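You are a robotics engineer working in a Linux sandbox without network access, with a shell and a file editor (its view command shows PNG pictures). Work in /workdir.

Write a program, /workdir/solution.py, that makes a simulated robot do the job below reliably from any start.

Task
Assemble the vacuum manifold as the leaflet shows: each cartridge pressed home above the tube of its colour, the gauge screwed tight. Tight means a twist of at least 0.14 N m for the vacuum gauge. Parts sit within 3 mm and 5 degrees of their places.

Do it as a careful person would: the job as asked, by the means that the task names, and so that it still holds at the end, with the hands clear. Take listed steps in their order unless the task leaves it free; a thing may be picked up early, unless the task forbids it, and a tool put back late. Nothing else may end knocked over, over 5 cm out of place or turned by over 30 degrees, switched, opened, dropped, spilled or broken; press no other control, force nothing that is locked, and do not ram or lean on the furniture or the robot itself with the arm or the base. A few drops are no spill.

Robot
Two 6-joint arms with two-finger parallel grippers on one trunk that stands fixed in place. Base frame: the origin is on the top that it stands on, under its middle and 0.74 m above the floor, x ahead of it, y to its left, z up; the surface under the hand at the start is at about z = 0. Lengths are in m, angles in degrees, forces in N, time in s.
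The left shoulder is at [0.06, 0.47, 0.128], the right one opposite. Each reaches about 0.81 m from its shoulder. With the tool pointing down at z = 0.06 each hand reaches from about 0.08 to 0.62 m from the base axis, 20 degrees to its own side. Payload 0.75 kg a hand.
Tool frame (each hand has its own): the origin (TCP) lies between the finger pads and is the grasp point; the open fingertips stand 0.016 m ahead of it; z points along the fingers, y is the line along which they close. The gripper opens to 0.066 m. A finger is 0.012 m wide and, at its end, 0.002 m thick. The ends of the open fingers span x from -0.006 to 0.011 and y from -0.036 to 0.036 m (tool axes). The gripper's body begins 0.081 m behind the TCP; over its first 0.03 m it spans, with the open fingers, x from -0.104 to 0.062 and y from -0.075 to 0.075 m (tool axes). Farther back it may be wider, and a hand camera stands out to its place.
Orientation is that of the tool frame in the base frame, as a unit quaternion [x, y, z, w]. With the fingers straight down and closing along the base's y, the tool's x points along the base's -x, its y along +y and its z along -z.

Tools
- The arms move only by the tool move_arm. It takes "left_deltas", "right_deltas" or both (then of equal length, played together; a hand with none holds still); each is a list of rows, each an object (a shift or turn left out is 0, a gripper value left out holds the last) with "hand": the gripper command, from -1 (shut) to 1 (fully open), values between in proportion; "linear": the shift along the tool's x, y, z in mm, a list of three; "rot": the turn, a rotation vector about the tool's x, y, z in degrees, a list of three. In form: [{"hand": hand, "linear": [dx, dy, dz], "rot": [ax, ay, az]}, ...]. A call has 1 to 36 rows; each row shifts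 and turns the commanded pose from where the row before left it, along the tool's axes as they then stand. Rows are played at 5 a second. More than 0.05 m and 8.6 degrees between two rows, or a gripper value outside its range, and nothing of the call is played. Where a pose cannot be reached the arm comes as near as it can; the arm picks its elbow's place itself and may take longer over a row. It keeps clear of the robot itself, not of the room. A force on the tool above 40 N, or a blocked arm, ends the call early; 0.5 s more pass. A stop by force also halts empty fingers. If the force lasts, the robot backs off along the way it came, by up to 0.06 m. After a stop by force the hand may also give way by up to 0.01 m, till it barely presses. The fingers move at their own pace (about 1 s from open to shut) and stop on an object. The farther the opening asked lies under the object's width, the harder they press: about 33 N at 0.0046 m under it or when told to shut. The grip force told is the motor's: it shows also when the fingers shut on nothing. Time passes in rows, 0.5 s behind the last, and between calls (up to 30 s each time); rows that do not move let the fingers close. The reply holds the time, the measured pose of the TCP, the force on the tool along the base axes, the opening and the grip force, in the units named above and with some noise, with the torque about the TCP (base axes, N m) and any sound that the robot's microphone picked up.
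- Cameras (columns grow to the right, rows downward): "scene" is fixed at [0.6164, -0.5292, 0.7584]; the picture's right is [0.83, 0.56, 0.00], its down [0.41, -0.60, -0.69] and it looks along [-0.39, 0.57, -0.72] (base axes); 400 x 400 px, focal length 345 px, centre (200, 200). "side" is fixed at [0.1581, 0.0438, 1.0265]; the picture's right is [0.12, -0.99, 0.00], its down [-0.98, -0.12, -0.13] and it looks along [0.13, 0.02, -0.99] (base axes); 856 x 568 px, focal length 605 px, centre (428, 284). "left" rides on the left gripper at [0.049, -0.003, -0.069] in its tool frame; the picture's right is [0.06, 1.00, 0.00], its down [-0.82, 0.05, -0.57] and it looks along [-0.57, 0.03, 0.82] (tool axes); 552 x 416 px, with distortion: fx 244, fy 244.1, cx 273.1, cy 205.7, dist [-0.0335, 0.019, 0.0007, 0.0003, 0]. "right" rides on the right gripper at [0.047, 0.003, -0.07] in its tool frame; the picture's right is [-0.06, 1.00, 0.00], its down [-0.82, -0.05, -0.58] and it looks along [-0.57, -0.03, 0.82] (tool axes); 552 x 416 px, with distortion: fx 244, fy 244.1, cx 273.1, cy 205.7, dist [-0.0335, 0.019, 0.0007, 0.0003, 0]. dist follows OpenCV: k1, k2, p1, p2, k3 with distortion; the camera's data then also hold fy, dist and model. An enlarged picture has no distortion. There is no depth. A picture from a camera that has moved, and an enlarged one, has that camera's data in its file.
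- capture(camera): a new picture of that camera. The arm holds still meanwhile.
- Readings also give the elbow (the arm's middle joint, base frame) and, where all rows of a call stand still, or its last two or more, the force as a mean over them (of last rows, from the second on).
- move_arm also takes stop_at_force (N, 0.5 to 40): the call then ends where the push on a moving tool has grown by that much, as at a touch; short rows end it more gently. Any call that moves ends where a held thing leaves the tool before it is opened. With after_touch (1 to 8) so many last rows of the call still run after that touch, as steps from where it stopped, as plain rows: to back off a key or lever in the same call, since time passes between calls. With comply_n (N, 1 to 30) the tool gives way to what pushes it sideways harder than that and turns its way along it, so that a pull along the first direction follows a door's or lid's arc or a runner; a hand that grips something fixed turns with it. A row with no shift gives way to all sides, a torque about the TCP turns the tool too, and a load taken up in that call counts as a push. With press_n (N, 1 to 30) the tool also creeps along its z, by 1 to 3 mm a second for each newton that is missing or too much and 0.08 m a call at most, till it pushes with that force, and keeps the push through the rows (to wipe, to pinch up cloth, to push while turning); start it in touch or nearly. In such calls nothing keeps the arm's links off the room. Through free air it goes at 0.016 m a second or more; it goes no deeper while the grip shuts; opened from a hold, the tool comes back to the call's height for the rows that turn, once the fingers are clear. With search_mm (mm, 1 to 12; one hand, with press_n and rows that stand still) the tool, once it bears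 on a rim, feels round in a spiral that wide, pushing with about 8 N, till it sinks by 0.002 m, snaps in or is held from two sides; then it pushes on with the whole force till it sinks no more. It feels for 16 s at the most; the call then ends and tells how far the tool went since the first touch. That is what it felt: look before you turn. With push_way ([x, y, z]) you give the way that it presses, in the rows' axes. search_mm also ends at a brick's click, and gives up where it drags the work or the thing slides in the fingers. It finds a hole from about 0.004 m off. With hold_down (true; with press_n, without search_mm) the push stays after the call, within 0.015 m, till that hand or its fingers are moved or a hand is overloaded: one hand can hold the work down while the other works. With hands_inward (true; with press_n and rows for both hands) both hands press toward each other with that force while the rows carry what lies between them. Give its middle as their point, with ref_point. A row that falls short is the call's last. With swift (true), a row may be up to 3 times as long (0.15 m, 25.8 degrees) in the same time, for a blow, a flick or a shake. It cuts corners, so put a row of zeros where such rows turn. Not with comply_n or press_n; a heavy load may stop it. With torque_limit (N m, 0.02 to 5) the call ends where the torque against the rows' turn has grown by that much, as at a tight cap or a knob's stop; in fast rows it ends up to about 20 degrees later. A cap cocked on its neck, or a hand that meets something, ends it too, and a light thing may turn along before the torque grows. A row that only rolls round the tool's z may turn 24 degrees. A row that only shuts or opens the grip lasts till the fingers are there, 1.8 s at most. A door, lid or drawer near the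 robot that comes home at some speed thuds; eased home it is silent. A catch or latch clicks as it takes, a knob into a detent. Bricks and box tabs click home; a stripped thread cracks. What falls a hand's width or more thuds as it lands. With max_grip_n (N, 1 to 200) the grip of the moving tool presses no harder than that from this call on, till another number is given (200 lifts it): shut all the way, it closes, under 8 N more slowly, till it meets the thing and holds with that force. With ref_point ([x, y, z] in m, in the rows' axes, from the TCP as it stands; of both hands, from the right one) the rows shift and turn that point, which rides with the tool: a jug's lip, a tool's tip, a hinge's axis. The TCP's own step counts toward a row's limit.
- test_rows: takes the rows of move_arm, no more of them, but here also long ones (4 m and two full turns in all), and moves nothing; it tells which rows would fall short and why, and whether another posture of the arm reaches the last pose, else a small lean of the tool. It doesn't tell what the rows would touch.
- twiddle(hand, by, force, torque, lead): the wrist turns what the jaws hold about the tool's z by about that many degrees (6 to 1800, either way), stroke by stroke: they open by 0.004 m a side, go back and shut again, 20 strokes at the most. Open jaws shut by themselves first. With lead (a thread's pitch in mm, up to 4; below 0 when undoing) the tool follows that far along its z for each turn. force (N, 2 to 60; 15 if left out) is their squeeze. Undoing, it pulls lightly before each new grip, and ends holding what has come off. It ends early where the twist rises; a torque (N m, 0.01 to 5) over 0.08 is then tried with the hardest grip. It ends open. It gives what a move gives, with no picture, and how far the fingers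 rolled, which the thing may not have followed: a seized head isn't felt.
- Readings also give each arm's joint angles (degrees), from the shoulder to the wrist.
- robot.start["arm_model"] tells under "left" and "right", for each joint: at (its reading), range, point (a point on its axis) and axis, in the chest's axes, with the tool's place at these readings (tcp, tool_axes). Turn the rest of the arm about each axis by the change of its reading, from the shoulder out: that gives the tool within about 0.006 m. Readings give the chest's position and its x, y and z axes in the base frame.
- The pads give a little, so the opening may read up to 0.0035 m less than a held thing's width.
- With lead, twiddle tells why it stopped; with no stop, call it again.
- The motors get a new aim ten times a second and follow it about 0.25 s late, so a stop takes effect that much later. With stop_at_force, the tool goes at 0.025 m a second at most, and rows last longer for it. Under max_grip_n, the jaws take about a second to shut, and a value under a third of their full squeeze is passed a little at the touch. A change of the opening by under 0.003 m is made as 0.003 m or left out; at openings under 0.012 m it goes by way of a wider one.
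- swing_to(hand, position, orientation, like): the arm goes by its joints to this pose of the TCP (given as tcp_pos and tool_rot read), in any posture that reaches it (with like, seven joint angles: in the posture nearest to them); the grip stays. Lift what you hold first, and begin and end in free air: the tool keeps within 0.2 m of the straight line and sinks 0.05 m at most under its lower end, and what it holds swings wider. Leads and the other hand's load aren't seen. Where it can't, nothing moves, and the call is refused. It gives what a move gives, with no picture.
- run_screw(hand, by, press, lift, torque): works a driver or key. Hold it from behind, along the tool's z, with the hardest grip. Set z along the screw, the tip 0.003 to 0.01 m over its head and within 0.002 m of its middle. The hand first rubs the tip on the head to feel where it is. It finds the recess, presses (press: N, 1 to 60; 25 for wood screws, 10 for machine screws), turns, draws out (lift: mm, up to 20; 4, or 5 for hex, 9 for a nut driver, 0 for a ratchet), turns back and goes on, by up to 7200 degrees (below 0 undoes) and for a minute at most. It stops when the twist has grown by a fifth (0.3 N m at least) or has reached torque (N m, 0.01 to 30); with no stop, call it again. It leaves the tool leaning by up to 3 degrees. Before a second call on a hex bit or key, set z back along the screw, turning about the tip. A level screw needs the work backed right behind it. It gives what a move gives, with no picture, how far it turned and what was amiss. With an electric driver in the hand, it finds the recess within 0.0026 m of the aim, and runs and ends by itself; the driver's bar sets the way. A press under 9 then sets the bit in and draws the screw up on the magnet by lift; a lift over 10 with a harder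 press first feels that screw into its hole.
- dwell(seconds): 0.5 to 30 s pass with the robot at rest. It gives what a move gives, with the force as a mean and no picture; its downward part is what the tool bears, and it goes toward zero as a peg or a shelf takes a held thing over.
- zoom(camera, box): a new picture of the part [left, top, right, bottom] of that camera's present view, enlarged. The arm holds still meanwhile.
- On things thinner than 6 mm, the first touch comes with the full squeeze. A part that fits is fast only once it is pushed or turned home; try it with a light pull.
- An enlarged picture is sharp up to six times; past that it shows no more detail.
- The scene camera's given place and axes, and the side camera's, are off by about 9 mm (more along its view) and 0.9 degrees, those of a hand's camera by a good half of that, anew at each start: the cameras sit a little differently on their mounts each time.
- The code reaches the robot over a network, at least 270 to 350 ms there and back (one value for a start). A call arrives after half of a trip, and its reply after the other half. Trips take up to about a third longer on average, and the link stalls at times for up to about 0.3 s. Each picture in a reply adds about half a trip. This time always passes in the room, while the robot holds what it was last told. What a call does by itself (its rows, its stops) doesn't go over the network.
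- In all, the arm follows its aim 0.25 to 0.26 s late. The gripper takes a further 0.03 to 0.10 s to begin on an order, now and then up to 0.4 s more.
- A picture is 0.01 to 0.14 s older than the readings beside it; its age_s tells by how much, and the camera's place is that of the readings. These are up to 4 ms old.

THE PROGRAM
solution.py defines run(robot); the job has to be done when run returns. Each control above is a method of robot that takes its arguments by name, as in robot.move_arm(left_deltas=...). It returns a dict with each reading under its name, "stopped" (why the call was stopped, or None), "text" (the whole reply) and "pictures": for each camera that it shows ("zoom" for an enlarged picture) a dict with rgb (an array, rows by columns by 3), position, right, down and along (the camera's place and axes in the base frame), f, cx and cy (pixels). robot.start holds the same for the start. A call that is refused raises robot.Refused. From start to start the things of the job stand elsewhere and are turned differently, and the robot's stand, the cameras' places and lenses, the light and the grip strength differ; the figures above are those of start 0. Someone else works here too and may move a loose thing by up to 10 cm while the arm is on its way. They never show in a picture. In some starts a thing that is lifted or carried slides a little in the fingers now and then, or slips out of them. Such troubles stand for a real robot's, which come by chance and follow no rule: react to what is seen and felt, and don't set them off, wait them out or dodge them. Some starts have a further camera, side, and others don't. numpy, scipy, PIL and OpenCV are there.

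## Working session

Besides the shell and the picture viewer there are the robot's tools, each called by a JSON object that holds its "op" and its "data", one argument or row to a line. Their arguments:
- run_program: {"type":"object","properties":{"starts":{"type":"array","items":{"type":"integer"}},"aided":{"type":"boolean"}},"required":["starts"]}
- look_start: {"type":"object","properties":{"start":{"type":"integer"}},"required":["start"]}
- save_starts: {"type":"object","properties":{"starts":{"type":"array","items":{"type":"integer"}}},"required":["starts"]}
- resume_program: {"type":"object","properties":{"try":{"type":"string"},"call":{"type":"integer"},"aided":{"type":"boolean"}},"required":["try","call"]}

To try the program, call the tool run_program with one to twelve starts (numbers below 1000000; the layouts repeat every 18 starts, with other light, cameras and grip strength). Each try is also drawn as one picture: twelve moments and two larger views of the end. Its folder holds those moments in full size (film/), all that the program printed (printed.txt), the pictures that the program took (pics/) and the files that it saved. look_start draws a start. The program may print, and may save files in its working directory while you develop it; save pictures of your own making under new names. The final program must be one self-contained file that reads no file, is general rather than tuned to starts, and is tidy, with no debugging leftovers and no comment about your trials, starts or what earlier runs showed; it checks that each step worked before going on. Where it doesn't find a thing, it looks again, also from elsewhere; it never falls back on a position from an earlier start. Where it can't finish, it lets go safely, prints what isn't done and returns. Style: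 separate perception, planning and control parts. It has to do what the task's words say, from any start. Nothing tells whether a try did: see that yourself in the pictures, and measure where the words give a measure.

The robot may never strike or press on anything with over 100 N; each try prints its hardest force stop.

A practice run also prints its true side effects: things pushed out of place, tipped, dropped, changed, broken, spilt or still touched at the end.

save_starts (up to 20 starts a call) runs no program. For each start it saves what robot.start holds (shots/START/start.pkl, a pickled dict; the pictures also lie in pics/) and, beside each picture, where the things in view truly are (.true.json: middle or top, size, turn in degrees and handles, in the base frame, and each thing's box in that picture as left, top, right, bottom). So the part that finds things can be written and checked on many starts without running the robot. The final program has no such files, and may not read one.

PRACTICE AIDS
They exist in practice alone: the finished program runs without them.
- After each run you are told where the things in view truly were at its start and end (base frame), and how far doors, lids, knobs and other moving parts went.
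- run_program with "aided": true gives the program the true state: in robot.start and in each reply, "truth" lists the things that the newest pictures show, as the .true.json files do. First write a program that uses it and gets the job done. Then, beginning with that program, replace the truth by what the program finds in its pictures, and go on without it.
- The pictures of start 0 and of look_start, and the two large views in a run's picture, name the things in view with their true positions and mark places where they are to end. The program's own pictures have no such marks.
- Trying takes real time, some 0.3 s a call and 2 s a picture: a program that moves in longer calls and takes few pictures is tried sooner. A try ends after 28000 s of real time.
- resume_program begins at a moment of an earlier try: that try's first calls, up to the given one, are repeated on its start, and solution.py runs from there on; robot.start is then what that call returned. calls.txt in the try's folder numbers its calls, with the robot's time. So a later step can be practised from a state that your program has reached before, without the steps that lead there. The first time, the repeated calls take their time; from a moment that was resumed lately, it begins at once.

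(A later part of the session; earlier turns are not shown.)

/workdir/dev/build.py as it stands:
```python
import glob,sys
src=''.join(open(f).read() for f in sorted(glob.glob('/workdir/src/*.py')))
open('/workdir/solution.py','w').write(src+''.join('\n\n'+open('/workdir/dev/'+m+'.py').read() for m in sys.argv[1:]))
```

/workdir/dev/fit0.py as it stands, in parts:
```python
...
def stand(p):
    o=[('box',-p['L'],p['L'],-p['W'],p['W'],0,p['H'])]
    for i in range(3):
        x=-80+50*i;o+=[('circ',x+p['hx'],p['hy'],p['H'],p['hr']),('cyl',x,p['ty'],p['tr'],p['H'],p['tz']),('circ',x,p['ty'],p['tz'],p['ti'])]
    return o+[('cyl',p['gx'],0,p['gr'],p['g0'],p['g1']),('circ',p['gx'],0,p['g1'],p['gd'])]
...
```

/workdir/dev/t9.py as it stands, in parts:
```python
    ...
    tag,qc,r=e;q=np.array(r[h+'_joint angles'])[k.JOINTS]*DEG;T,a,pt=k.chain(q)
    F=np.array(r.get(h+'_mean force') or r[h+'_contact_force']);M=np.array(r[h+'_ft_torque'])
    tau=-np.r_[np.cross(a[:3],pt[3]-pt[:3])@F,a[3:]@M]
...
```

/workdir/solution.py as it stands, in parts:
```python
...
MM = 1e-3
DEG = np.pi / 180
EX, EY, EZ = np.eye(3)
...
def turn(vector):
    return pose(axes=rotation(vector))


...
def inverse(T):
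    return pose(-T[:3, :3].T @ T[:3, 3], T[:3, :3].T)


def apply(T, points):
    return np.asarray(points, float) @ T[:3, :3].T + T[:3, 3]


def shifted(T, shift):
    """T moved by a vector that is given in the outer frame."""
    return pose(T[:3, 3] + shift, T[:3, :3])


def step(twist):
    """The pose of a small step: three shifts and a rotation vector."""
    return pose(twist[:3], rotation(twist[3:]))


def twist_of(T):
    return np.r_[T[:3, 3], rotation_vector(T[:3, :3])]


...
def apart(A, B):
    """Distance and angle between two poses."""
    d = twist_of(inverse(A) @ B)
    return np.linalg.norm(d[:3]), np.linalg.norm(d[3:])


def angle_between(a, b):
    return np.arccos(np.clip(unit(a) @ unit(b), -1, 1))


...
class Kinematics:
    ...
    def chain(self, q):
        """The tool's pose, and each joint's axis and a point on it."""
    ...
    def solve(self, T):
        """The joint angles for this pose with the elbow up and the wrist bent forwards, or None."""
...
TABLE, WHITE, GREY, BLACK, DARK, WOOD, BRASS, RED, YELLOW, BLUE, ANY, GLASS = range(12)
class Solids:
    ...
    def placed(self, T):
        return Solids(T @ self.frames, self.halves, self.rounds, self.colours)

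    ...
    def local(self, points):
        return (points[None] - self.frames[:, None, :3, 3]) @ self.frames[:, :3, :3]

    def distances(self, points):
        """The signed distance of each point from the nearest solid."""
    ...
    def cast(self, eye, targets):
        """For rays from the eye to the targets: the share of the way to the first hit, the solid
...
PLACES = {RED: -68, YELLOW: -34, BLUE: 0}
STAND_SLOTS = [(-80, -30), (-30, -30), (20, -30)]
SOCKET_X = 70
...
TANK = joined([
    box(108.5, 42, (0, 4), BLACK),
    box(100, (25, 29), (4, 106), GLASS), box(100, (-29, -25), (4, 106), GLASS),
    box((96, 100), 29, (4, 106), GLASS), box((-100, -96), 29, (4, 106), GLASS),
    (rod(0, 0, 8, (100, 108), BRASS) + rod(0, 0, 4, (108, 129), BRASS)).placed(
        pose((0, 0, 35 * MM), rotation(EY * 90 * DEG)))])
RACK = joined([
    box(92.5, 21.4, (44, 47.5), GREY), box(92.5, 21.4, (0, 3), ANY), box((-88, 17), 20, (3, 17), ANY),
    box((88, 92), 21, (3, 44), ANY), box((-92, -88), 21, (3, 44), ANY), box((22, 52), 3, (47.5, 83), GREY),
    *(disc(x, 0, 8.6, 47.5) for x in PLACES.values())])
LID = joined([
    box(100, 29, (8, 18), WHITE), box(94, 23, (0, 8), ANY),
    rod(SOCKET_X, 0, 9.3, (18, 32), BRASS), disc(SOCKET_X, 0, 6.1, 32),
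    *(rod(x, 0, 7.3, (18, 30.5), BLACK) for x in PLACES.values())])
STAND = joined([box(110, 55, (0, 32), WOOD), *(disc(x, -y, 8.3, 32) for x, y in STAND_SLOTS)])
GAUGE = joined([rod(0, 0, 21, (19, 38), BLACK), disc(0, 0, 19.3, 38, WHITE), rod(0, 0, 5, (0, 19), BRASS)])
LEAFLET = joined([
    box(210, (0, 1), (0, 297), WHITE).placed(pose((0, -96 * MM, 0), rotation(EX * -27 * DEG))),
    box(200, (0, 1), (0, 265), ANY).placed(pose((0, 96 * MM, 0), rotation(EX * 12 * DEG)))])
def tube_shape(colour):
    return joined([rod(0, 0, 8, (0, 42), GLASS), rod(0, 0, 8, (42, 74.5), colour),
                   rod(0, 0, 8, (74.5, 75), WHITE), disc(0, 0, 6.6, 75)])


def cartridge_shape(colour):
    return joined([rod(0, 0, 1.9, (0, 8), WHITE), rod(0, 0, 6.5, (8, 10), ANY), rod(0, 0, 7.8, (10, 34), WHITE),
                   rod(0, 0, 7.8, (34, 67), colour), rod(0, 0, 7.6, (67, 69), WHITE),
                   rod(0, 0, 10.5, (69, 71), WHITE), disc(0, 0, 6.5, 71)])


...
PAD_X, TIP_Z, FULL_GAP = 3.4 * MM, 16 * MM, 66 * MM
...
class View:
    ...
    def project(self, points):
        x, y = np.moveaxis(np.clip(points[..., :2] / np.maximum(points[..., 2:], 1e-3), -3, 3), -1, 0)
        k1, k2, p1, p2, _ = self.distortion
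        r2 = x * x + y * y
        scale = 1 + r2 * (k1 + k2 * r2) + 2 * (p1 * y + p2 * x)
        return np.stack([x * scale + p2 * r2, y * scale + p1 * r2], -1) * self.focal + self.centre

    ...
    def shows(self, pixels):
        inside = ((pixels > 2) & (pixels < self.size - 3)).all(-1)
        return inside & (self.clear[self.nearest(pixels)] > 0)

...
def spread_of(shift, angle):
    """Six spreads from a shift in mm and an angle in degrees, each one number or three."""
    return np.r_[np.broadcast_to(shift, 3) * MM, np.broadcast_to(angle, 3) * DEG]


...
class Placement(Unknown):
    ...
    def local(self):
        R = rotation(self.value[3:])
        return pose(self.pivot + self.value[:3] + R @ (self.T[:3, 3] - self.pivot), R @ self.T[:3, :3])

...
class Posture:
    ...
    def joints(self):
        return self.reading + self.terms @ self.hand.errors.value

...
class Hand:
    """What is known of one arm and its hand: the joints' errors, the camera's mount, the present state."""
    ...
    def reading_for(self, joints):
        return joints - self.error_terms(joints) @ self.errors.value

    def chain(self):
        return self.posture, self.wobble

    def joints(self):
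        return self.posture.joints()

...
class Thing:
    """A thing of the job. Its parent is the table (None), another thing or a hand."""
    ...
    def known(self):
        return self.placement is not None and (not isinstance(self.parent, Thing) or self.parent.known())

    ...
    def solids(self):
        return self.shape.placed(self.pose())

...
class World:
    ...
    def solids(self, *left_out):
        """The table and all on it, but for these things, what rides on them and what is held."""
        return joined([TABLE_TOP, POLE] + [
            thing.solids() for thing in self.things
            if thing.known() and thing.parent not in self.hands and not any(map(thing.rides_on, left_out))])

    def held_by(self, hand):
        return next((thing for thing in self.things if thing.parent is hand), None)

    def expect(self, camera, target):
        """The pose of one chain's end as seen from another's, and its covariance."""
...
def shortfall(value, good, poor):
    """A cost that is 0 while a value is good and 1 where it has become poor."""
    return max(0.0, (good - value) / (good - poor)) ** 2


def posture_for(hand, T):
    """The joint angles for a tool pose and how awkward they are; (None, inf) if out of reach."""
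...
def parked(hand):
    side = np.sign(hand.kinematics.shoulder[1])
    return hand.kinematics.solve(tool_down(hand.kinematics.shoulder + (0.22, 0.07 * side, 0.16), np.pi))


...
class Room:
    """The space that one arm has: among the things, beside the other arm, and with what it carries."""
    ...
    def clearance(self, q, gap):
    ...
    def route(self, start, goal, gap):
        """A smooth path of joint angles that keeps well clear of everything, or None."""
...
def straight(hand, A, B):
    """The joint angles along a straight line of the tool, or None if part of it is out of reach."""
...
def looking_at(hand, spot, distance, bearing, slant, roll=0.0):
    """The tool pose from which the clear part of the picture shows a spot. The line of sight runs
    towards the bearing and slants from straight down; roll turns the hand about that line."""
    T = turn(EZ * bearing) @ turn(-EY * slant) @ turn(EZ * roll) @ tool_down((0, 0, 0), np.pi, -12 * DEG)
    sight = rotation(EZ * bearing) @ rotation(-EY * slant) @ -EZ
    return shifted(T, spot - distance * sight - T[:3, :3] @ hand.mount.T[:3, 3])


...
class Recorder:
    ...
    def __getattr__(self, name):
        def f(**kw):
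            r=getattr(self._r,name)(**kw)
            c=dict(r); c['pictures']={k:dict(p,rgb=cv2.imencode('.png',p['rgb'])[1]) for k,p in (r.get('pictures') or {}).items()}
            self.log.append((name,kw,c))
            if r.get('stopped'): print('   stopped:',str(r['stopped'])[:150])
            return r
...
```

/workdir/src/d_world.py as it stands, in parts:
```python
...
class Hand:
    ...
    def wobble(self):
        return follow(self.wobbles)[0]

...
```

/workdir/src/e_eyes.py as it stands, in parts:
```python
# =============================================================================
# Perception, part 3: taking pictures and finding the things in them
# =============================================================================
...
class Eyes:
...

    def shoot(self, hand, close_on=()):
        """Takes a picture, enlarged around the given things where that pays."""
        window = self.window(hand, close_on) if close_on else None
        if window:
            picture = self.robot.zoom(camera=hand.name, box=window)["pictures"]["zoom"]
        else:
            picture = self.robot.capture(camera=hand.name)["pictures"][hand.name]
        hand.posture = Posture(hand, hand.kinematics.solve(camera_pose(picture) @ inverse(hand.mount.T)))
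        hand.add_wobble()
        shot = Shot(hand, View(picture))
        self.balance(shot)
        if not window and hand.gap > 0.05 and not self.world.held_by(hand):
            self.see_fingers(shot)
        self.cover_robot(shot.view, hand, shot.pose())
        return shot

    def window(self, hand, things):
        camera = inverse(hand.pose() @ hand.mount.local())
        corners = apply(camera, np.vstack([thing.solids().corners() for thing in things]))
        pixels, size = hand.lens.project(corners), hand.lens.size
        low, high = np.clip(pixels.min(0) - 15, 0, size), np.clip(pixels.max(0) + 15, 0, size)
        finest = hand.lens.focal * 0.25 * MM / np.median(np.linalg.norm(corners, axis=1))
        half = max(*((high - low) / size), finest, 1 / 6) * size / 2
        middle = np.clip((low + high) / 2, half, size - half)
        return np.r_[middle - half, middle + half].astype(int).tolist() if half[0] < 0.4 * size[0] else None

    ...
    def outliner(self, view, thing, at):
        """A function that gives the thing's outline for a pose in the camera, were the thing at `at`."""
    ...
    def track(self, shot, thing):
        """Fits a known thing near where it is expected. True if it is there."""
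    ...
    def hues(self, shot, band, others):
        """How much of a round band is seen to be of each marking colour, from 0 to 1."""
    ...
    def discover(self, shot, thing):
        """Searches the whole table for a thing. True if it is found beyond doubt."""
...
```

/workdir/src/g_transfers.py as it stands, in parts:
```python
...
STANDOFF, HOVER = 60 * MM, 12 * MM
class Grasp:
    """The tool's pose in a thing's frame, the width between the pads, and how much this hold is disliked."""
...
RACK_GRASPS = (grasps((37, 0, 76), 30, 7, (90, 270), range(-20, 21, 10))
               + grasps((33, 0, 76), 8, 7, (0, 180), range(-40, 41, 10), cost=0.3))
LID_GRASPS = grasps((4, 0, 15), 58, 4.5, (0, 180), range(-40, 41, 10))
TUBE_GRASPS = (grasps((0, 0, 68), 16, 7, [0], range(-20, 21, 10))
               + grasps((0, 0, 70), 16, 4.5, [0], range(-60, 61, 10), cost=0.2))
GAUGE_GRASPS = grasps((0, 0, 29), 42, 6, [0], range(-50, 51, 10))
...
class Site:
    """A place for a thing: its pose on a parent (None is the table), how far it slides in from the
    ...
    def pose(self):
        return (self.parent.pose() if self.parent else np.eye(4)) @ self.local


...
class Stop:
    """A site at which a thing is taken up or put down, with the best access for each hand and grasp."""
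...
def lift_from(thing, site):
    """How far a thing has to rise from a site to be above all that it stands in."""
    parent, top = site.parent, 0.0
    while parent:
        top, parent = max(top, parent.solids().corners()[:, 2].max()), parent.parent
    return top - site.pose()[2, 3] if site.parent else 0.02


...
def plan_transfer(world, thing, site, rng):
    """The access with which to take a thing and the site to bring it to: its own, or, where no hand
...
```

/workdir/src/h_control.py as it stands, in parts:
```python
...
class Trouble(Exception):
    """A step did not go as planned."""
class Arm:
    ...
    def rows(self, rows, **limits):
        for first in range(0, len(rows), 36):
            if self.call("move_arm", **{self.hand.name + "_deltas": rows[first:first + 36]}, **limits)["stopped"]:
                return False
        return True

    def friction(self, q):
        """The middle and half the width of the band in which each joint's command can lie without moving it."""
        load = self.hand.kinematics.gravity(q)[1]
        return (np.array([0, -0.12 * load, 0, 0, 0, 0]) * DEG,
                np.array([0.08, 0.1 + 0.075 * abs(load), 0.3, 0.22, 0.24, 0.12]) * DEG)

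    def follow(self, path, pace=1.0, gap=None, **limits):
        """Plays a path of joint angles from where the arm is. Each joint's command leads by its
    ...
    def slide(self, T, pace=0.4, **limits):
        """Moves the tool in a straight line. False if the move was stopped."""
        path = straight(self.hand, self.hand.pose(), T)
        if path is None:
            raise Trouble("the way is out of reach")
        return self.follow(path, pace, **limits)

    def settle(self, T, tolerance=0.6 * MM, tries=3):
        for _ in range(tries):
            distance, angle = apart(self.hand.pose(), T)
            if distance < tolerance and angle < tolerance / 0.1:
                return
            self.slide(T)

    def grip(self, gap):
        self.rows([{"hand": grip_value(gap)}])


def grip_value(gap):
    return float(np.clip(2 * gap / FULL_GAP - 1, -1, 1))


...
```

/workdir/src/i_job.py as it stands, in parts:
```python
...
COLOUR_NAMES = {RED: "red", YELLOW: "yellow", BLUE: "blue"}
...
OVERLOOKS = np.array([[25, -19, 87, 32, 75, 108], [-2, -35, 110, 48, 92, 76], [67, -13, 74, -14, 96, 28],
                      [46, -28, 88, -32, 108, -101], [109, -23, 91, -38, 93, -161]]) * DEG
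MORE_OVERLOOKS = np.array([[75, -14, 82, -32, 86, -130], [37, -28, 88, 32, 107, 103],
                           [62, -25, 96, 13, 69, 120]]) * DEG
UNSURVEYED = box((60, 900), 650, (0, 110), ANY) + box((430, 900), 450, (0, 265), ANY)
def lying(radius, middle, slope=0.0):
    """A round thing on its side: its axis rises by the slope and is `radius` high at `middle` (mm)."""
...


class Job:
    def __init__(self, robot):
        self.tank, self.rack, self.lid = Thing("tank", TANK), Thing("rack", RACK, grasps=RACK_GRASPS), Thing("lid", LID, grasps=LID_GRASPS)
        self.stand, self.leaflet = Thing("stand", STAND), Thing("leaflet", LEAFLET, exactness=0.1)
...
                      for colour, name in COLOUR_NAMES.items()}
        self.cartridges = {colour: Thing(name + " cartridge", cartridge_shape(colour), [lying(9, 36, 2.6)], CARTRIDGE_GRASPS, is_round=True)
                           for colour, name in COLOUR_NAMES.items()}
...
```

```bash
cd /workdir && python3 - <<'E'
p='/workdir/src/h_control.py'
s=open(p).read()
s=s.replace('''np.array([0.08, 0.1 + 0.075 * abs(load), 0.3, 0.22, 0.24, 0.12]) * DEG)''','''np.array([0.13, 0.21 + 0.04 * abs(load), 0.4, 0.2, 0.24, 0.17]) * DEG)''')
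s=s.replace('''        path = straight(self.hand, self.hand.pose(), T)
''','''        unwobble = inverse(self.hand.wobble())
        path = straight(self.hand, self.hand.pose() @ unwobble, T @ unwobble)
''')
s=s.replace('''    def grip(self, gap):
        self.rows([{"hand": grip_value(gap)}])
''','''    def grip(self, gap, **limits):
        self.rows([{"hand": grip_value(gap)}], **limits)
''')
open(p,'w').write(s)

p='/workdir/src/e_eyes.py'
s=open(p).read()
s=s.replace('''    def shoot(self, hand, close_on=()):
        """Takes a picture, enlarged around the given things where that pays."""
        window = self.window(hand, close_on) if close_on else None
''','''    def shoot(self, hand, close_on=None):
        """Takes a picture, enlarged around the given solids where that pays."""
        window = self.window(hand, close_on) if close_on else None
''')
s=s.replace('''    def window(self, hand, things):
        camera = inverse(hand.pose() @ hand.mount.local())
        corners = apply(camera, np.vstack([thing.solids().corners() for thing in things]))
''','''    def window(self, hand, solids):
        corners = apply(inverse(hand.pose() @ hand.mount.local()), solids.corners())
''')
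open(p,'w').write(s)

p='/workdir/src/g_transfers.py'
s=open(p).read()
s+='''

def viewpoint(world, hand, solids, hidden_by, distances, earlier, rng):
    """A (cost, posture) from which a hand's camera sees these solids well, and not from where it looked earlier."""
    room, corners = Room(world, hand, world.solids(), other_parked=True), solids.corners()
    spot = (corners.min(0) + corners.max(0)) / 2
    probes = spot + (corners[rng.permutation(len(corners))[:24]] - spot) * 0.8
    hidden_by, best = hidden_by[hidden_by.colours != GLASS], (np.inf, None)
    for _ in range(400):
        slant, distance = rng.uniform(0, 55 * DEG), rng.uniform(*distances)
        T = looking_at(hand, spot, distance, rng.uniform(-np.pi, np.pi), slant, rng.uniform(-np.pi, np.pi))
        q, cost = posture_for(hand, T)
        eye = apply(T, hand.mount.T[:3, 3])
        cost += ((slant - 25 * DEG) / (30 * DEG)) ** 2 + distance / distances[1]
        cost += sum(shortfall(angle_between(eye - spot, other - spot), 35 * DEG, 10 * DEG) for other in earlier)
        if cost < best[0]:
            cost += 4 * (hidden_by.cast(eye, probes)[0] < 0.97).mean() + 0.15 * np.abs(q - hand.joints()).max()
        if cost < best[0] and room.clearance(q, FULL_GAP) > 0.025:
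            best = cost, q
    return best
'''
open(p,'w').write(s)

p='/workdir/src/i_job.py'
s=open(p).read()
s=s[:s.index('class Job:')]+'''def at(x, y, z):
    return pose(np.array([x, y, z]) * MM)


class Job:
    def __init__(self, robot):
        self.tank, self.stand = Thing("tank", TANK), Thing("stand", STAND)
        self.rack, self.lid = Thing("rack", RACK, grasps=RACK_GRASPS), Thing("lid", LID, grasps=LID_GRASPS)
        self.leaflet = Thing("leaflet", LEAFLET, exactness=0.1)
        self.gauge = Thing("gauge", GAUGE, [lying(21, 28)], GAUGE_GRASPS, is_round=True)
        self.tubes = {colour: Thing(name + " tube", tube_shape(colour), [lying(8, 50)], TUBE_GRASPS, is_round=True)
                      for colour, name in COLOUR_NAMES.items()}
        self.cartridges = {colour: Thing(name + " cartridge", cartridge_shape(colour), [lying(9, 36, 2.6)],
                                         CARTRIDGE_GRASPS, is_round=True) for colour, name in COLOUR_NAMES.items()}
        self.sites = {
            self.rack: Site(self.tank, at(0, 0, 4.2), depth=102 * MM, fall=6 * MM),
            **{self.tubes[c]: Site(self.rack, at(x, 0, 3), depth=44.5 * MM, fall=24 * MM) for c, x in PLACES.items()},
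            self.lid: Site(self.tank, at(0, 0, 98), depth=8 * MM),
            self.gauge: Site(self.lid, at(SOCKET_X, 0, 26), depth=6 * MM),
            **{self.cartridges[c]: Site(self.lid, at(x, 0, 22.7), depth=7.8 * MM) for c, x in PLACES.items()}}
        self.hands = [Hand(name, robot.start) for name in ("left", "right")]
        self.world = World(self.hands, [self.lid, self.stand, self.rack, self.tank, *self.cartridges.values(),
                                        self.gauge, *self.tubes.values(), self.leaflet])
        self.arms = {hand: Arm(robot, hand) for hand in self.hands}
        self.eyes = Eyes(robot, self.world)
        self.rng = np.random.default_rng(0)
        self.surveyed = False

    # ---- getting about and looking

    def travel(self, hand, goal, gap=None):
        """Takes one arm to a posture through free air, with the other arm out of the way."""
        for other in self.hands:
            if other is not hand and np.abs(other.joints() - parked(other)).max() > 5 * DEG:
                self.move(other, parked(other))
        self.move(hand, goal, gap)

    def move(self, hand, goal, gap=None):
        load = self.world.held_by(hand)
        obstacles = self.world.solids() if self.surveyed else self.world.solids() + UNSURVEYED
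        room = Room(self.world, hand, obstacles, load and load.shape.placed(load.placement.local()))
        path = goal is not None and room.route(hand.joints(), goal, max(hand.gap, gap or 0))
        if path is None or path is False:
            raise Trouble("no free way for the arm")
        hand.wobbles = ()
        if not self.arms[hand].follow(path, gap=gap):
            raise Trouble("the arm was stopped on its way")

    def look(self, hand, *things, close_on=None):
        """Takes a picture and fits these things to it. True if all of them are seen."""
        shot = self.eyes.shoot(hand, close_on)
        return all([self.eyes.track(shot, thing) for thing in things])

    def view(self, solids, hidden_by, distances, earlier, hands=None):
        """Goes to a new viewpoint on some solids and takes a picture."""
        views = [(*viewpoint(self.world, hand, solids, hidden_by, distances, earlier, self.rng), hand)
                 for hand in hands or self.hands if not self.world.held_by(hand)]
        _, posture, hand = min(views, key=lambda view: view[0])
        self.travel(hand, posture, FULL_GAP)
        shot = self.eyes.shoot(hand, solids)
        earlier.append(shot.pose()[:3, 3])
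        return shot

    def survey(self):
        loose = [self.lid, self.stand, self.rack, self.tank, self.leaflet, *self.cartridges.values()]
        shots = []
        self.move(self.hands[1], parked(self.hands[1]))
        for postures in (OVERLOOKS, MORE_OVERLOOKS):
            for hand in self.hands:
                for posture in postures:
                    self.travel(hand, posture)
                    shots.append(self.eyes.shoot(hand))
            for wanted in (loose[:4], loose):
                for shot in shots:
                    for thing in wanted:
                        self.eyes.track(shot, thing)
                    for thing in wanted:
                        if not thing.known():
                            self.eyes.discover(shot, thing)
            if all(thing.known() for thing in loose):
                self.surveyed = True
                return self.read_stand(shots)
        raise Trouble("not all parts were found")

    def read_stand(self, shots):
        """Puts the gauge and the tubes on the stand, the tubes in the order that the pictures support best."""
        self.gauge.put(self.stand, at(75, 0, 21), spread_of(1.5, 1.5))
        slots = [at(x, y, 4) for x, y in STAND_SLOTS]
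        bands = [tube_shape(RED)[1:2].placed(self.stand.pose() @ slot) for slot in slots]
        seen = [[self.eyes.hues(shot, band, self.world.solids()) for shot in shots] for band in bands]
        order = max(itertools.permutations(PLACES),
                    key=lambda order: sum(hues[colour] for colour, row in zip(order, seen) for hues in row))
        for colour, slot in zip(order, slots):
            self.tubes[colour].put(self.stand, slot, spread_of(1, 1.5))

    # ---- taking and putting

    def take(self, thing, access):
        hand, arm = access.hand, self.arms[access.hand]
        family = [thing.parent, thing] if thing.parent else [thing]
        self.travel(hand, hand.kinematics.solve(access.tool(thing.pose(), STANDOFF)), access.opening)
        if not self.look(hand, *family):
            raise Trouble(f"the {thing.name} is not where it was")
        arm.slide(access.tool(thing.pose(), 22 * MM))
        self.look(hand, *family, close_on=thing.solids())
        arm.settle(access.tool(thing.pose(), 18 * MM))
        arm.slide(access.tool(thing.pose()), stop_at_force=18)
        arm.settle(access.tool(thing.pose()), tolerance=1 * MM, tries=1)
        arm.grip(0)
        lift = HOVER + lift_from(thing, Site(thing.parent, thing.placement.local()))
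        self.hold(hand, thing, access)
        arm.slide(shifted(hand.pose(), EZ * lift))
        self.look(hand, thing, close_on=thing.solids())

    def hold(self, hand, thing, access):
        """Notes that a hand has a thing. The pads square it up along the line on which they close."""
        planned = inverse(turn(EZ * access.spin) @ access.grasp.T)
        off = twist_of(inverse(hand.pose()) @ thing.pose() @ inverse(planned)) * [1, 0, 1, 0, 1, 0]
        thing.put(hand, step(off) @ planned, IN_HAND, pivot=PAD)
        thing.width = access.grasp.width

    def put(self, hand, thing, site):
        arm = self.arms[hand]
        stop = Stop(self.world, thing, site, taking=False)
        access = stop.access(hand, Grasp(inverse(thing.placement.local()), thing.width))
        if access is None:
            raise Trouble(f"the {thing.name} cannot be put down as it is held")

        def tool(height):
            return shifted(site.pose() @ turn(EZ * access.spin) @ inverse(thing.placement.local()), EZ * height)

        family = [thing for thing in (site.parent and site.parent.parent, site.parent, thing) if thing]
        self.travel(hand, hand.kinematics.solve(tool(stop.lift)))
        thing.put(hand, thing.placement.local(), IN_HAND, pivot=PAD)
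        self.look(hand, *family)
        arm.settle(tool(stop.lift - 4 * MM), tolerance=2 * MM)
        arm.slide(tool(site.depth + 6 * MM))
        self.look(hand, *family, close_on=thing.solids() + thing.shape.placed(site.pose()))
        arm.settle(tool(site.depth + 3 * MM))
        arm.slide(tool(access.height - 3 * MM * (access.height == 0)), stop_at_force=18)
        self.probe(hand, thing, site, access)
        arm.grip(access.opening)
        thing.put(site.parent, site.local @ turn(EZ * access.spin), spread_of(2, 2))
        arm.slide(shifted(hand.pose(), access.way * STANDOFF))
        self.look(hand, *family, close_on=thing.solids())

    def probe(self, hand, thing, site, access):
        pass

    def bring(self, thing):
        while thing.parent is not self.sites[thing].parent:
            _, access, site = plan_transfer(self.world, thing, self.sites[thing], self.rng)
            self.take(thing, access)
            self.put(access.hand, thing, site)


IN_HAND, PAD = spread_of((2, 0.4, 2), (0.8, 3, 0.8)), np.array([PAD_X, 0, TIP_Z - 5 * MM])
'''
open(p,'w').write(s)
E
cat > dev/harness.py <<'E'
import pickle, time, traceback
np.set_printoptions(precision=1,suppress=True,linewidth=190)
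class Recorder:
    def __init__(self, robot):
        self._r=robot; self.start=robot.start; self.Refused=robot.Refused; self.log=[]; self.notes=[]; self.last=robot.start
    def __getattr__(self, name):
        def f(**kw):
            r=getattr(self._r,name)(**kw); self.last=r
            c=dict(r); c['pictures']={k:dict(p,rgb=cv2.imencode('.png',p['rgb'])[1]) for k,p in (r.get('pictures') or {}).items()}
            self.log.append((name,kw,c))
            if r.get('stopped'): say('   stopped:',str(r['stopped'])[:150])
            if 'sound' in str(r.get('text')).lower() or 'heard' in str(r.get('text')).lower():
                say('   ',[l for l in r['text'].split('\n') if 'sound' in l.lower() or 'heard' in l.lower()])
            return r
        return f
    def save(self):
        pickle.dump(dict(start=self.start,log=self.log,notes=self.notes),open('log.pkl','wb'))
        open('notes.txt','w').write('\n'.join(SAID)+'\n')
SAID=[]; REC=[]
def say(*a):
    SAID.append('%3d '%(len(REC[0].log) if REC else 0)+' '.join(str(x) for x in a))
def mmdeg(T):
    t=twist_of(T); return '%s %s'%(t[:3]/MM,t[3:]/DEG)
def wrapm(cls,name,after=None,before=None):
    orig=getattr(cls,name)
    def f(self,*a,**k):
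        b=before(self,*a,**k) if before else None
        r=orig(self,*a,**k)
        if after: after(self,r,b,*a,**k)
        return r
    setattr(cls,name,f)
wrapm(Arm,'follow',before=lambda s,*a,**k:s.hand.posture.reading,
      after=lambda s,ok,q0,path,*a,**k:s.robot.notes.append(('move',s.hand.name,q0,s.hand.reading_for(path[-1]),s.hand.posture.reading,s.lead.copy(),ok)))
def _slid(s,ok,b,T,*a,**k):
    n=s.hand.name; say('  slide %.0f: off'%(b/MM),(s.hand.pose()[:3,3]-T[:3,3])/MM,'%.1f°'%(apart(s.hand.pose(),T)[1]/DEG),'F',np.array(s.reply[n+'_contact_force']))
wrapm(Arm,'slide',before=lambda s,T,*a,**k:apart(s.hand.pose(),T)[0],after=_slid)
wrapm(Arm,'grip',after=lambda s,r,b,gap,**k:say('  grip %.0f -> %.1f'%(gap/MM,s.hand.gap/MM),s.reply[s.hand.name+'_grip_force']))
_fit=fit_shape; LASTFIT=[None]
def fit_shape(*a,**k):
    LASTFIT[0]=_fit(*a,**k); return LASTFIT[0]
SHOTS=[]
def _tracked(s,ok,b,shot,thing):
    if QUIET[0] or b is None: return
    T=s.world.expect(shot.camera,thing.chain())[0]; f=LASTFIT[0]; R=shot.pose()[:3,:3]
    say('  see' if ok else '  MISS',thing.name,'q%.2f n%d'%(f.quality,f.count) if f else 'nofit','moved',R@(apply(T,thing.middle)-apply(b,thing.middle))/MM,R@b[:3,:3]@twist_of(inverse(b)@T)[3:]/DEG)
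def _pretrack(s,shot,thing):
    LASTFIT[0]=None
    return s.world.expect(shot.camera,thing.chain())[0] if thing.known() and thing not in shot.seen else None
wrapm(Eyes,'track',before=_pretrack,after=_tracked)
QUIET=[True]; PENDING=[]
def flush(eyes):
    while PENDING:
        n,shot,poses=PENDING.pop()
def overlay(eyes,shot,n):
    im=cv2.resize(shot.view.rgb,None,fx=2,fy=2,interpolation=cv2.INTER_CUBIC) if shot.view.size[0]<700 else shot.view.rgb.copy(); k=im.shape[1]/shot.view.size[0]
    for th in eyes.world.things:
        if th.known():
            T,_=eyes.world.expect(shot.camera,th.chain())
            o=eyes.outliner(shot.view,th,th.pose())(T)
            if len(o):
                P=apply(T,o.points); px=shot.view.project(P)[P[:,2]>0]
                for p in px[shot.view.shows(px)]: cv2.circle(im,tuple((((p+.5)*k-.5)*16).astype(int).tolist()),14,(0,255,255) if th in shot.seen else (255,0,255),-1,cv2.LINE_AA,4)
    cv2.putText(im,str(n),(5,30),0,1,(255,255,0),2); cv2.imwrite('v%03d.jpg'%n,im[:,:,::-1],[1,88])
    eyes.robot.notes.append(('shot',n,shot.hand.name,shot.pose(),{th.name:th.pose() for th in eyes.world.things if th.known()},[t.name for t in shot.seen],shot.hand.table_rgb,shot.hand.gap,shot.hand.mount.local()))
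wrapm(Eyes,'shoot',after=lambda s,shot,b,*a,**k:(SHOTS.clear(),SHOTS.append(shot)))
wrapm(Job,'look',after=lambda s,r,b,*a,**k:overlay(s.eyes,SHOTS[0],len(REC[0].log)))
for _n in ('take','put'): wrapm(Job,_n,before=lambda s,*a,_n=_n,**k:say(_n,*[getattr(x,'name','') for x in a],'t=%.0f'%REC[0].last['time_s']))
wrapm(Job,'survey',after=lambda *a,**k:QUIET.__setitem__(0,False))
def save_state(job,name):
    for h in job.hands: h.lens.likeness=None
    st=dict(job.__dict__); robot=job.eyes.robot
    job.eyes.robot=None
    for a in job.arms.values(): a.robot=None; a.reply=None
    class P(pickle.Pickler):
        def persistent_id(self,o): return o.__name__ if isinstance(o,type) and globals().get(o.__name__) is o else None
    with open('state_%s.pkl'%name,'wb') as f: P(f).dump(st)
    job.eyes.robot=robot
    for a in job.arms.values(): a.robot=robot
    say('STATE',name)
def load_state(path,robot):
    class U(pickle.Unpickler):
        def persistent_load(self,n): return globals()[n]
    job=Job.__new__(Job); job.__dict__.update(U(open(path,'rb')).load())
    job.eyes.robot=robot
    for a in job.arms.values(): a.robot=robot
    QUIET[0]=False
    return job
E
cat > dev/main_a.py <<'E'
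def probe(self,hand,thing,site,access):
    say('  seat off',mmdeg(inverse(site.pose()@turn(EZ*access.spin))@thing.pose()),'h',access.height/MM)
Job.probe=probe
def run(robot):
    rec=Recorder(robot); REC.append(rec)
    try:
        job=Job(rec); job.survey(); save_state(job,'survey')
        for th in list(job.sites)[:5]:
            job.bring(th); save_state(job,th.name.replace(' ','_'))
    except Exception: say(traceback.format_exc())
    rec.save()
E
python3 dev/build.py harness main_a && python3 -c "
import solution" && echo ok
```

```text
ok
```

{"op": "run_program", "data": {
  "starts": [4],
  "aided": true
}}

```text
start 4: the program ran to its end; ended at 57 s after 23 calls; force stops 0; side effects: none; picture: runs/012_start4/film.png
truly, at the start (base frame, m): manifold tank middle [0.22, -0.005, 0.053], turned -5.0 degrees; collection rack middle [0.268, 0.396, 0.042], turned 36.0 degrees; manifold lid middle [0.112, 0.268, 0.016], turned 93.0 degrees; red collection tube middle [0.265, -0.225, 0.042], turned -90.0 degrees; yellow collection tube middle [0.265, -0.275, 0.042], turned -90.0 degrees; blue collection tube middle [0.265, -0.175, 0.042], turned -90.0 degrees; vacuum gauge middle [0.295, -0.33, 0.04], turned -90.0 degrees; red cartridge middle [0.102, -0.263, 0.009], turned 122.0 degrees; yellow cartridge middle [0.36, 0.116, 0.009], turned -30.0 degrees; blue cartridge middle [0.442, -0.121, 0.009], turned -65.0 degrees; cartridge stand middle [0.295, -0.255, 0.016], turned -90.0 degrees; leaflet middle [0.615, -0.055, 0.133], turned -85.0 degrees
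truly, at the end (base frame, m): manifold tank middle [0.22, -0.005, 0.053], turned -5.0 degrees; collection rack middle [0.268, 0.396, 0.042], turned 36.0 degrees; manifold lid middle [0.112, 0.268, 0.016], turned 93.0 degrees; red collection tube middle [0.265, -0.225, 0.042], turned -90.0 degrees; yellow collection tube middle [0.265, -0.275, 0.042], turned -90.0 degrees; blue collection tube middle [0.265, -0.175, 0.042], turned -90.0 degrees; vacuum gauge middle [0.295, -0.33, 0.04], turned -90.0 degrees; red cartridge middle [0.102, -0.263, 0.009], turned 122.0 degrees; yellow cartridge middle [0.36, 0.116, 0.009], turned -30.0 degrees; blue cartridge middle [0.442, -0.121, 0.009], turned -65.0 degrees; cartridge stand middle [0.295, -0.255, 0.016], turned -90.0 degrees; top plate middle [0.275, 0.865, 0.014], turned -84.0 degrees
```

```bash
cd /workdir && cat runs/012_start4/notes.txt; ls runs/012_start4 runs/012_start4/pics | head -50; cat runs/012_start4/calls.txt | cut -c1-120
```

```text
 23 STATE survey
 23 Traceback (most recent call last):
  File "solution.py", line 1760, in run
    job.bring(th); save_state(job,th.name.replace(' ','_'))
    ~~~~~~~~~^^^^
  File "solution.py", line 1656, in bring
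    self.take(thing, access)
    ~~~~~~~~~^^^^^^^^^^^^^^^
  File "solution.py", line 1689, in f
    b=before(self,*a,**k) if before else None
      ~~~~~~^^^^^^^^^^^^^
  File "solution.py", line 1729, in <lambda>
    for _n in ('take','put'): wrapm(Job,_n,before=lambda s,*a,_n=_n,**k:say(_n,*[getattr(x,'name','') for x in a],'t=%.0f'%REC[0].last['time_s']))
                                                                                                                           ~~~~~~~~~~~^^^^^^^^^^
KeyError: 'time_s'

runs/012_start4:
calls.txt
film
film.png
log.pkl
notes.txt
pics
printed.txt
solution.py
state_survey.pkl

runs/012_start4/pics:
000_left.json
000_left.png
000_right.json
000_right.png
000_scene.json
000_scene.png
000_side.json
000_side.png
004_left.json
004_left.png
006_left.json
006_left.png
009_left.json
009_left.png
011_left.json
011_left.png
014_left.json
014_left.png
021_right.json
021_right.png
023_right.json
023_right.png
026_right.json
026_right.png
028_right.json
028_right.png
031_right.json
031_right.png
1 3.2 s move_arm
2 7.0 s move_arm
3 7.4 s capture
4 9.7 s move_arm
5 10.0 s capture
6 14.7 s move_arm
7 15.1 s capture
8 19.5 s move_arm
9 19.9 s capture
10 24.7 s move_arm
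11 25.0 s capture
12 33.3 s move_arm
13 34.3 s move_arm
14 38.6 s move_arm
15 38.9 s capture
16 41.2 s move_arm
17 41.5 s capture
18 46.2 s move_arm
19 46.5 s capture
20 51.0 s move_arm
21 51.3 s capture
22 56.3 s move_arm
23 56.6 s capture
```

```bash
cd /workdir && python3 - <<'E'
p='dev/harness.py'
s=open(p).read()
s=s.replace("self.last=r\n","self.last=r if 'time_s' in r else self.last\n")
s=s.replace("""    job.__dict__.update(U(open(path,'rb')).load())""","XX")
s=s.replace("U(open(path,'rb')).load()","U(io.BytesIO(zlib.decompress(base64.b85decode(path)))).load()").replace("import pickle, time, traceback","import pickle, time, traceback, io, zlib, base64")
s=s.replace("    for h in job.hands: h.lens.likeness=None\n","    for h in job.hands: h.lens.rgb=h.lens.soft=h.lens.tones=h.lens.clear=None\n")
s=s.replace("REC[0].last['time_s']","REC[0].last.get('time_s',0)")
open(p,'w').write(s)
E
cat > dev/build.py <<'E'
import glob,sys,zlib,base64
src=''.join(open(f).read() for f in sorted(glob.glob('/workdir/src/*.py')))
def part(m):
    if m.endswith('.pkl'): return 'STATE=%r\n'%base64.b85encode(zlib.compress(open(m,'rb').read()))
    if '=' in m: return m+'\n'
    return open('/workdir/dev/'+m+'.py').read()
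open('/workdir/solution.py','w').write(src+''.join('\n\n'+part(m) for m in sys.argv[1:]))
E
cat > dev/main_a.py <<'E'
def probe(self,hand,thing,site,access):
    say('  seat off',mmdeg(inverse(site.pose()@turn(EZ*access.spin))@thing.pose()),'h',access.height/MM)
Job.probe=probe
def run(robot):
    rec=Recorder(robot); REC.append(rec)
    try:
        if 'STATE' in globals(): job=load_state(STATE,rec)
        else: job=Job(rec); job.survey(); save_state(job,'survey')
        for th in list(job.sites)[:UPTO]:
            if th.parent is not job.sites[th].parent:
                job.bring(th); save_state(job,th.name.replace(' ','_'))
    except Exception: say(traceback.format_exc())
    rec.save()
E
ls -la runs/012_start4/state_survey.pkl; python3 dev/build.py harness main_a UPTO=2; ls -la solution.py
```

```text
-rw-r--r-- 1 agent agent 13261616 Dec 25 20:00 runs/012_start4/state_survey.pkl
-rw-r--r-- 1 agent agent 87173 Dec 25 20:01 solution.py
```

{"op": "run_program", "data": {
  "starts": [4],
  "aided": true
}}

```text
start 4: the program ran to its end; ended at 165 s after 76 calls; force stops 0; side effects: none; picture: runs/013_start4/film.png
truly, at the start (base frame, m): manifold tank middle [0.22, -0.005, 0.053], turned -5.0 degrees; collection rack middle [0.268, 0.396, 0.042], turned 36.0 degrees; manifold lid middle [0.112, 0.268, 0.016], turned 93.0 degrees; red collection tube middle [0.265, -0.225, 0.042], turned -90.0 degrees; yellow collection tube middle [0.265, -0.275, 0.042], turned -90.0 degrees; blue collection tube middle [0.265, -0.175, 0.042], turned -90.0 degrees; vacuum gauge middle [0.295, -0.33, 0.04], turned -90.0 degrees; red cartridge middle [0.102, -0.263, 0.009], turned 122.0 degrees; yellow cartridge middle [0.36, 0.116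, 0.009], turned -30.0 degrees; blue cartridge middle [0.442, -0.121, 0.009], turned -65.0 degrees; cartridge stand middle [0.295, -0.255, 0.016], turned -90.0 degrees; leaflet middle [0.615, -0.055, 0.133], turned -85.0 degrees
truly, at the end (base frame, m): manifold tank middle [0.22, -0.005, 0.053], turned -5.0 degrees; collection rack middle [0.21, -0.005, 0.056], turned -5.0 degrees; manifold lid middle [0.112, 0.268, 0.016], turned 93.0 degrees; red collection tube middle [0.142, 0.002, 0.057], turned -54.0 degrees; yellow collection tube middle [0.265, -0.275, 0.042], turned -90.0 degrees; blue collection tube middle [0.265, -0.175, 0.042], turned -90.0 degrees; vacuum gauge middle [0.295, -0.33, 0.04], turned -90.0 degrees; red cartridge middle [0.102, -0.263, 0.009], turned 122.0 degrees; yellow cartridge middle [0.36, 0.116, 0.009], turned -30.0 degrees; blue cartridge middle [0.442, -0.121, 0.009], turned -65.0 degrees; cartridge stand middle [0.295, -0.255, 0.016], turned -90.0 degrees; top plate middle [0.275, 0.865, 0.014], turned -84.0 degrees
```

```bash
cd /workdir && cat runs/013_start4/notes.txt; ls -la runs/013_start4 | head -30
```

```text
 23 STATE survey
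 23 take rack  t=56
 27   see rack q0.67 n254 moved [-2.   0.5 -2.7] [ 0.2  0.  -0.2]
 28   slide 41: off [ 0.4 -0.2  0.1] 0.2° F [-0.1  0.   4.2]
 29   see rack q0.58 n221 moved [-0.2 -0.1 -0.8] [-0.   0.2 -0. ]
 30   slide 5: off [ 0.9 -0.9  0.5] 0.2° F [-0.4 -0.2  4.8]
 31   slide 1: off [ 0.1  0.1 -0.2] 0.4° F [ 6.1 -1.2  0.7]
 32   slide 0: off [-1.3 -0.3 -1.5] 0.4° F [ 4.5  0.  -0.3]
 33   slide 17: off [ 2.2 -0.7  1.2] 0.2° F [ 0.  -0.7  4.1]
 34   slide 3: off [-0.3  1.5 -1.5] 0.2° F [ 6.2 -1.1 -0.4]
 35   grip 0 -> 29.3 33.2
 36   slide 32: off [ 0.4 -0.8  0.7] 0.4° F [ 2.5 -0.6 -7.1]
 37   see rack q0.65 n131 moved [ 0.5 -1.3  0.2] [0.7 0.9 0.1]
 37 put left rack  t=93
 39   see tank q0.63 n90 moved [-2.  -0.8  0.9] [-0.2  0.2 -0.2]
 39   see rack q0.66 n128 moved [ 0.1  0.1 -0.1] [ 0.7 -0.1  0. ]
 40   slide 7: off [ 1.4 -3.4 -9.2] 1.1° F [  9.2 -20.3   3.8]
 41   slide 10: off [ 1.5  0.7 -0.5] 0.4° F [  7.7 -17.9   3.5]
 42   slide 2: off [-0.7  0.6  1. ] 0.2° F [-0.1 -1.6 -1.1]
 43   see tank q0.63 n120 moved [-0.2 -0.3 -0.1] [-0.  0. -0.]
 43   see rack q0.61 n128 moved [-0.  0. -0.] [0. 0. 0.]
 44   slide 5: off [ 0.1 -2.3  7.6] 0.9° F [-6.4 14.5 -7.5]
 45   slide 8: off [-0.1 -0.3 -3.2] 0.3° F [  5.3 -11.4   3.7]
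 46   slide 3: off [0.2 0.6 0.1] 0.4° F [ 1.6 -4.8 -2.3]
 47   slide 108: off [ 0.1 -3.3  9.9] 1.4° F [ 2.8 -6.8 13.2]
 47   seat off [ 1.  -4.5  6.7] [-1.1 -0.4 -0.7] h 0.0
 48   grip 44 -> 44.5 0.1
 49   slide 60: off [ 0.   0.7 -7.2] 0.7° F [ 1.  -2.3 -4.5]
 50   see tank q0.61 n152 moved [-0.4 -0.   0.1] [ 0.  -0.1 -0. ]
 50   see rack q0.66 n225 moved [ 1.1 -0.4  6.5] [ 1.2  0.2 -0.5]
 50 STATE rack
 50 take red tube  t=117
 53   see stand q0.61 n157 moved [-0.  -1.  -0.8] [-0.  -0.  -0.1]
 53   see red tube q0.63 n86 moved [0.3 0.1 1.2] [ 1.2 -0.7  0. ]
 54   slide 36: off [ 0.2  1.6 -1.6] 0.3° F [-0.3  1.2  3.9]
 55   see stand q0.92 n80 moved [ 0.  -0.2  0. ] [-0.   0.1 -0. ]
 55   see red tube q0.82 n183 moved [-0.  -0.1  0.5] [ 0.2 -0.2 -0. ]
 56   slide 2: off [ 0.6  0.1 -1.8] 0.2° F [ 5.7  6.7 -0.1]
 57   slide 2: off [-1.1 -0.7 -2. ] 0.4° F [ 2.3  2.4 -5. ]
 58   slide 2: off [-0.1  0.4  2.3] 0.4° F [-0.4  1.4 -4.6]
 59   slide 20: off [1.8 0.8 1.7] 0.5° F [1.4 0.6 4.5]
 60   slide 3: off [-0.6 -0.1 -0.1] 0.2° F [0.7 1.5 2.2]
 61   grip 0 -> 14.8 32.8
 62   slide 39: off [-0.1  0.  -2.2] 0.5° F [ 0.3  1.9 -5.9]
 63   MISS red tube q0.49 n68 moved [0. 0. 0.] [0. 0. 0.]
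 63 put right red tube  t=144
 65   see tank q0.61 n150 moved [-1.4 -0.9 -0.5] [-0.2  0.2 -0. ]
 65   see rack q0.68 n233 moved [-0.3 -0.6  0.5] [ 0.4 -0.2  0. ]
 65   MISS red tube q0.16 n57 moved [0. 0. 0.] [0. 0. 0.]
 66   slide 7: off [ 0.8  1.6 -4.5] 0.4° F [ 3.5 16.1  3.6]
 67   slide 5: off [-1.  -1.5  0.1] 0.4° F [ 1.5 13.9  0.2]
 68   slide 50: off [0.8 0.1 7.8] 0.7° F [0.2 1.7 4.1]
 69   see tank q0.56 n22 moved [0.  0.1 0.1] [ 0.  0. -0.]
 69   see rack q0.64 n126 moved [-0.1 -0.5  0.3] [-0.2 -0.  -0.1]
 69   MISS red tube q0.33 n61 moved [0. 0. 0.] [0. 0. 0.]
 70   slide 10: off [-0.8  1.1 -1.2] 0.7° F [0.1 0.6 3.5]
 71   slide 2: off [ 0.6  0.2 -0.8] 0.4° F [ -1.9 -10.6  -2.1]
 72   slide 1: off [-0.1 -0.3 -4. ] 0.4° F [ 2.6 14.2  1.3]
 73   slide 46: off [-0.9  1.8  9.9] 0.9° F [-0.2  3.5 13.6]
 73   seat off [-3.3  0.9  6.8] [ 0.4  0.9 -0. ] h 0.0
 74   grip 20 -> 19.8 0.1
 75   slide 60: off [ 0.8 -1.  -5.9] 0.6° F [ 0.5  1.9 -5.4]
 76   see tank q0.69 n97 moved [ 0.1  0.1 -0.2] [ 0.  -0.1 -0. ]
 76   see rack q0.65 n116 moved [ 0.1 -0.1  0.2] [-0.2  0.1 -0. ]
 76   see red tube q0.53 n166 moved [-0.3  0.7  6.8] [ 0.5 -0.3 -0. ]
 76 STATE red_tube
total 14244
drwxr-xr-x  4 agent agent     4096 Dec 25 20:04 .
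drwxr-xr-x 22 agent agent     4096 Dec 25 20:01 ..
-rw-r--r--  1 agent agent     1421 Jan  1  1970 calls.txt
drwxr-xr-x  2 agent agent     4096 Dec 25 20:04 film
-rw-r--r--  1 agent agent  1139014 Jan  1  1970 film.png
-rw-r--r--  1 agent agent 10031530 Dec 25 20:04 log.pkl
-rw-r--r--  1 agent agent     3678 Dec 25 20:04 notes.txt
drwxr-xr-x  2 agent agent     4096 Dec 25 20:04 pics
-rw-r--r--  1 agent agent        0 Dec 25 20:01 printed.txt
-rw-r--r--  1 agent agent    87173 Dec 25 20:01 solution.py
-rw-r--r--  1 agent agent   698812 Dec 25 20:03 state_rack.pkl
-rw-r--r--  1 agent agent   994221 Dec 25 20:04 state_red_tube.pkl
-rw-r--r--  1 agent agent   401810 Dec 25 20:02 state_survey.pkl
-rw-r--r--  1 agent agent   107509 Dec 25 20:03 v027.jpg
-rw-r--r--  1 agent agent   103029 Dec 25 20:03 v029.jpg
-rw-r--r--  1 agent agent    99725 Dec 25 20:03 v037.jpg
-rw-r--r--  1 agent agent   119013 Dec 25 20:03 v039.jpg
-rw-r--r--  1 agent agent   122114 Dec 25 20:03 v043.jpg
-rw-r--r--  1 agent agent   116764 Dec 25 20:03 v050.jpg
-rw-r--r--  1 agent agent    85845 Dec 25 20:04 v053.jpg
-rw-r--r--  1 agent agent    80548 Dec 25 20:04 v055.jpg
-rw-r--r--  1 agent agent    79524 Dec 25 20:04 v063.jpg
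-rw-r--r--  1 agent agent    87490 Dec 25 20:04 v065.jpg
-rw-r--r--  1 agent agent    78824 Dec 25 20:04 v069.jpg
-rw-r--r--  1 agent agent    83475 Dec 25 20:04 v076.jpg
```

```bash
cd /workdir && cat > dev/m.py <<'E'
import sys,cv2,numpy as np,glob
d=glob.glob('/workdir/runs/%s*'%sys.argv[1])[0]; cols=int(sys.argv[2]); k=float(sys.argv[3])
ims=[cv2.resize(cv2.imread('%s/v%03d.jpg'%(d,int(n))),None,fx=k,fy=k,interpolation=cv2.INTER_AREA) for n in sys.argv[4:]]
h=max(i.shape[0] for i in ims);w=max(i.shape[1] for i in ims);rows=-(-len(ims)//cols)
m=np.zeros((h*rows,w*cols,3),np.uint8)
for k,i in enumerate(ims): m[k//cols*h:k//cols*h+i.shape[0],k%cols*w:k%cols*w+i.shape[1]]=i
cv2.imwrite('/workdir/pics/t.png',m)
E
python3 dev/m.py 013 2 0.75 29 39 43 50
```

```text
(no output)
```

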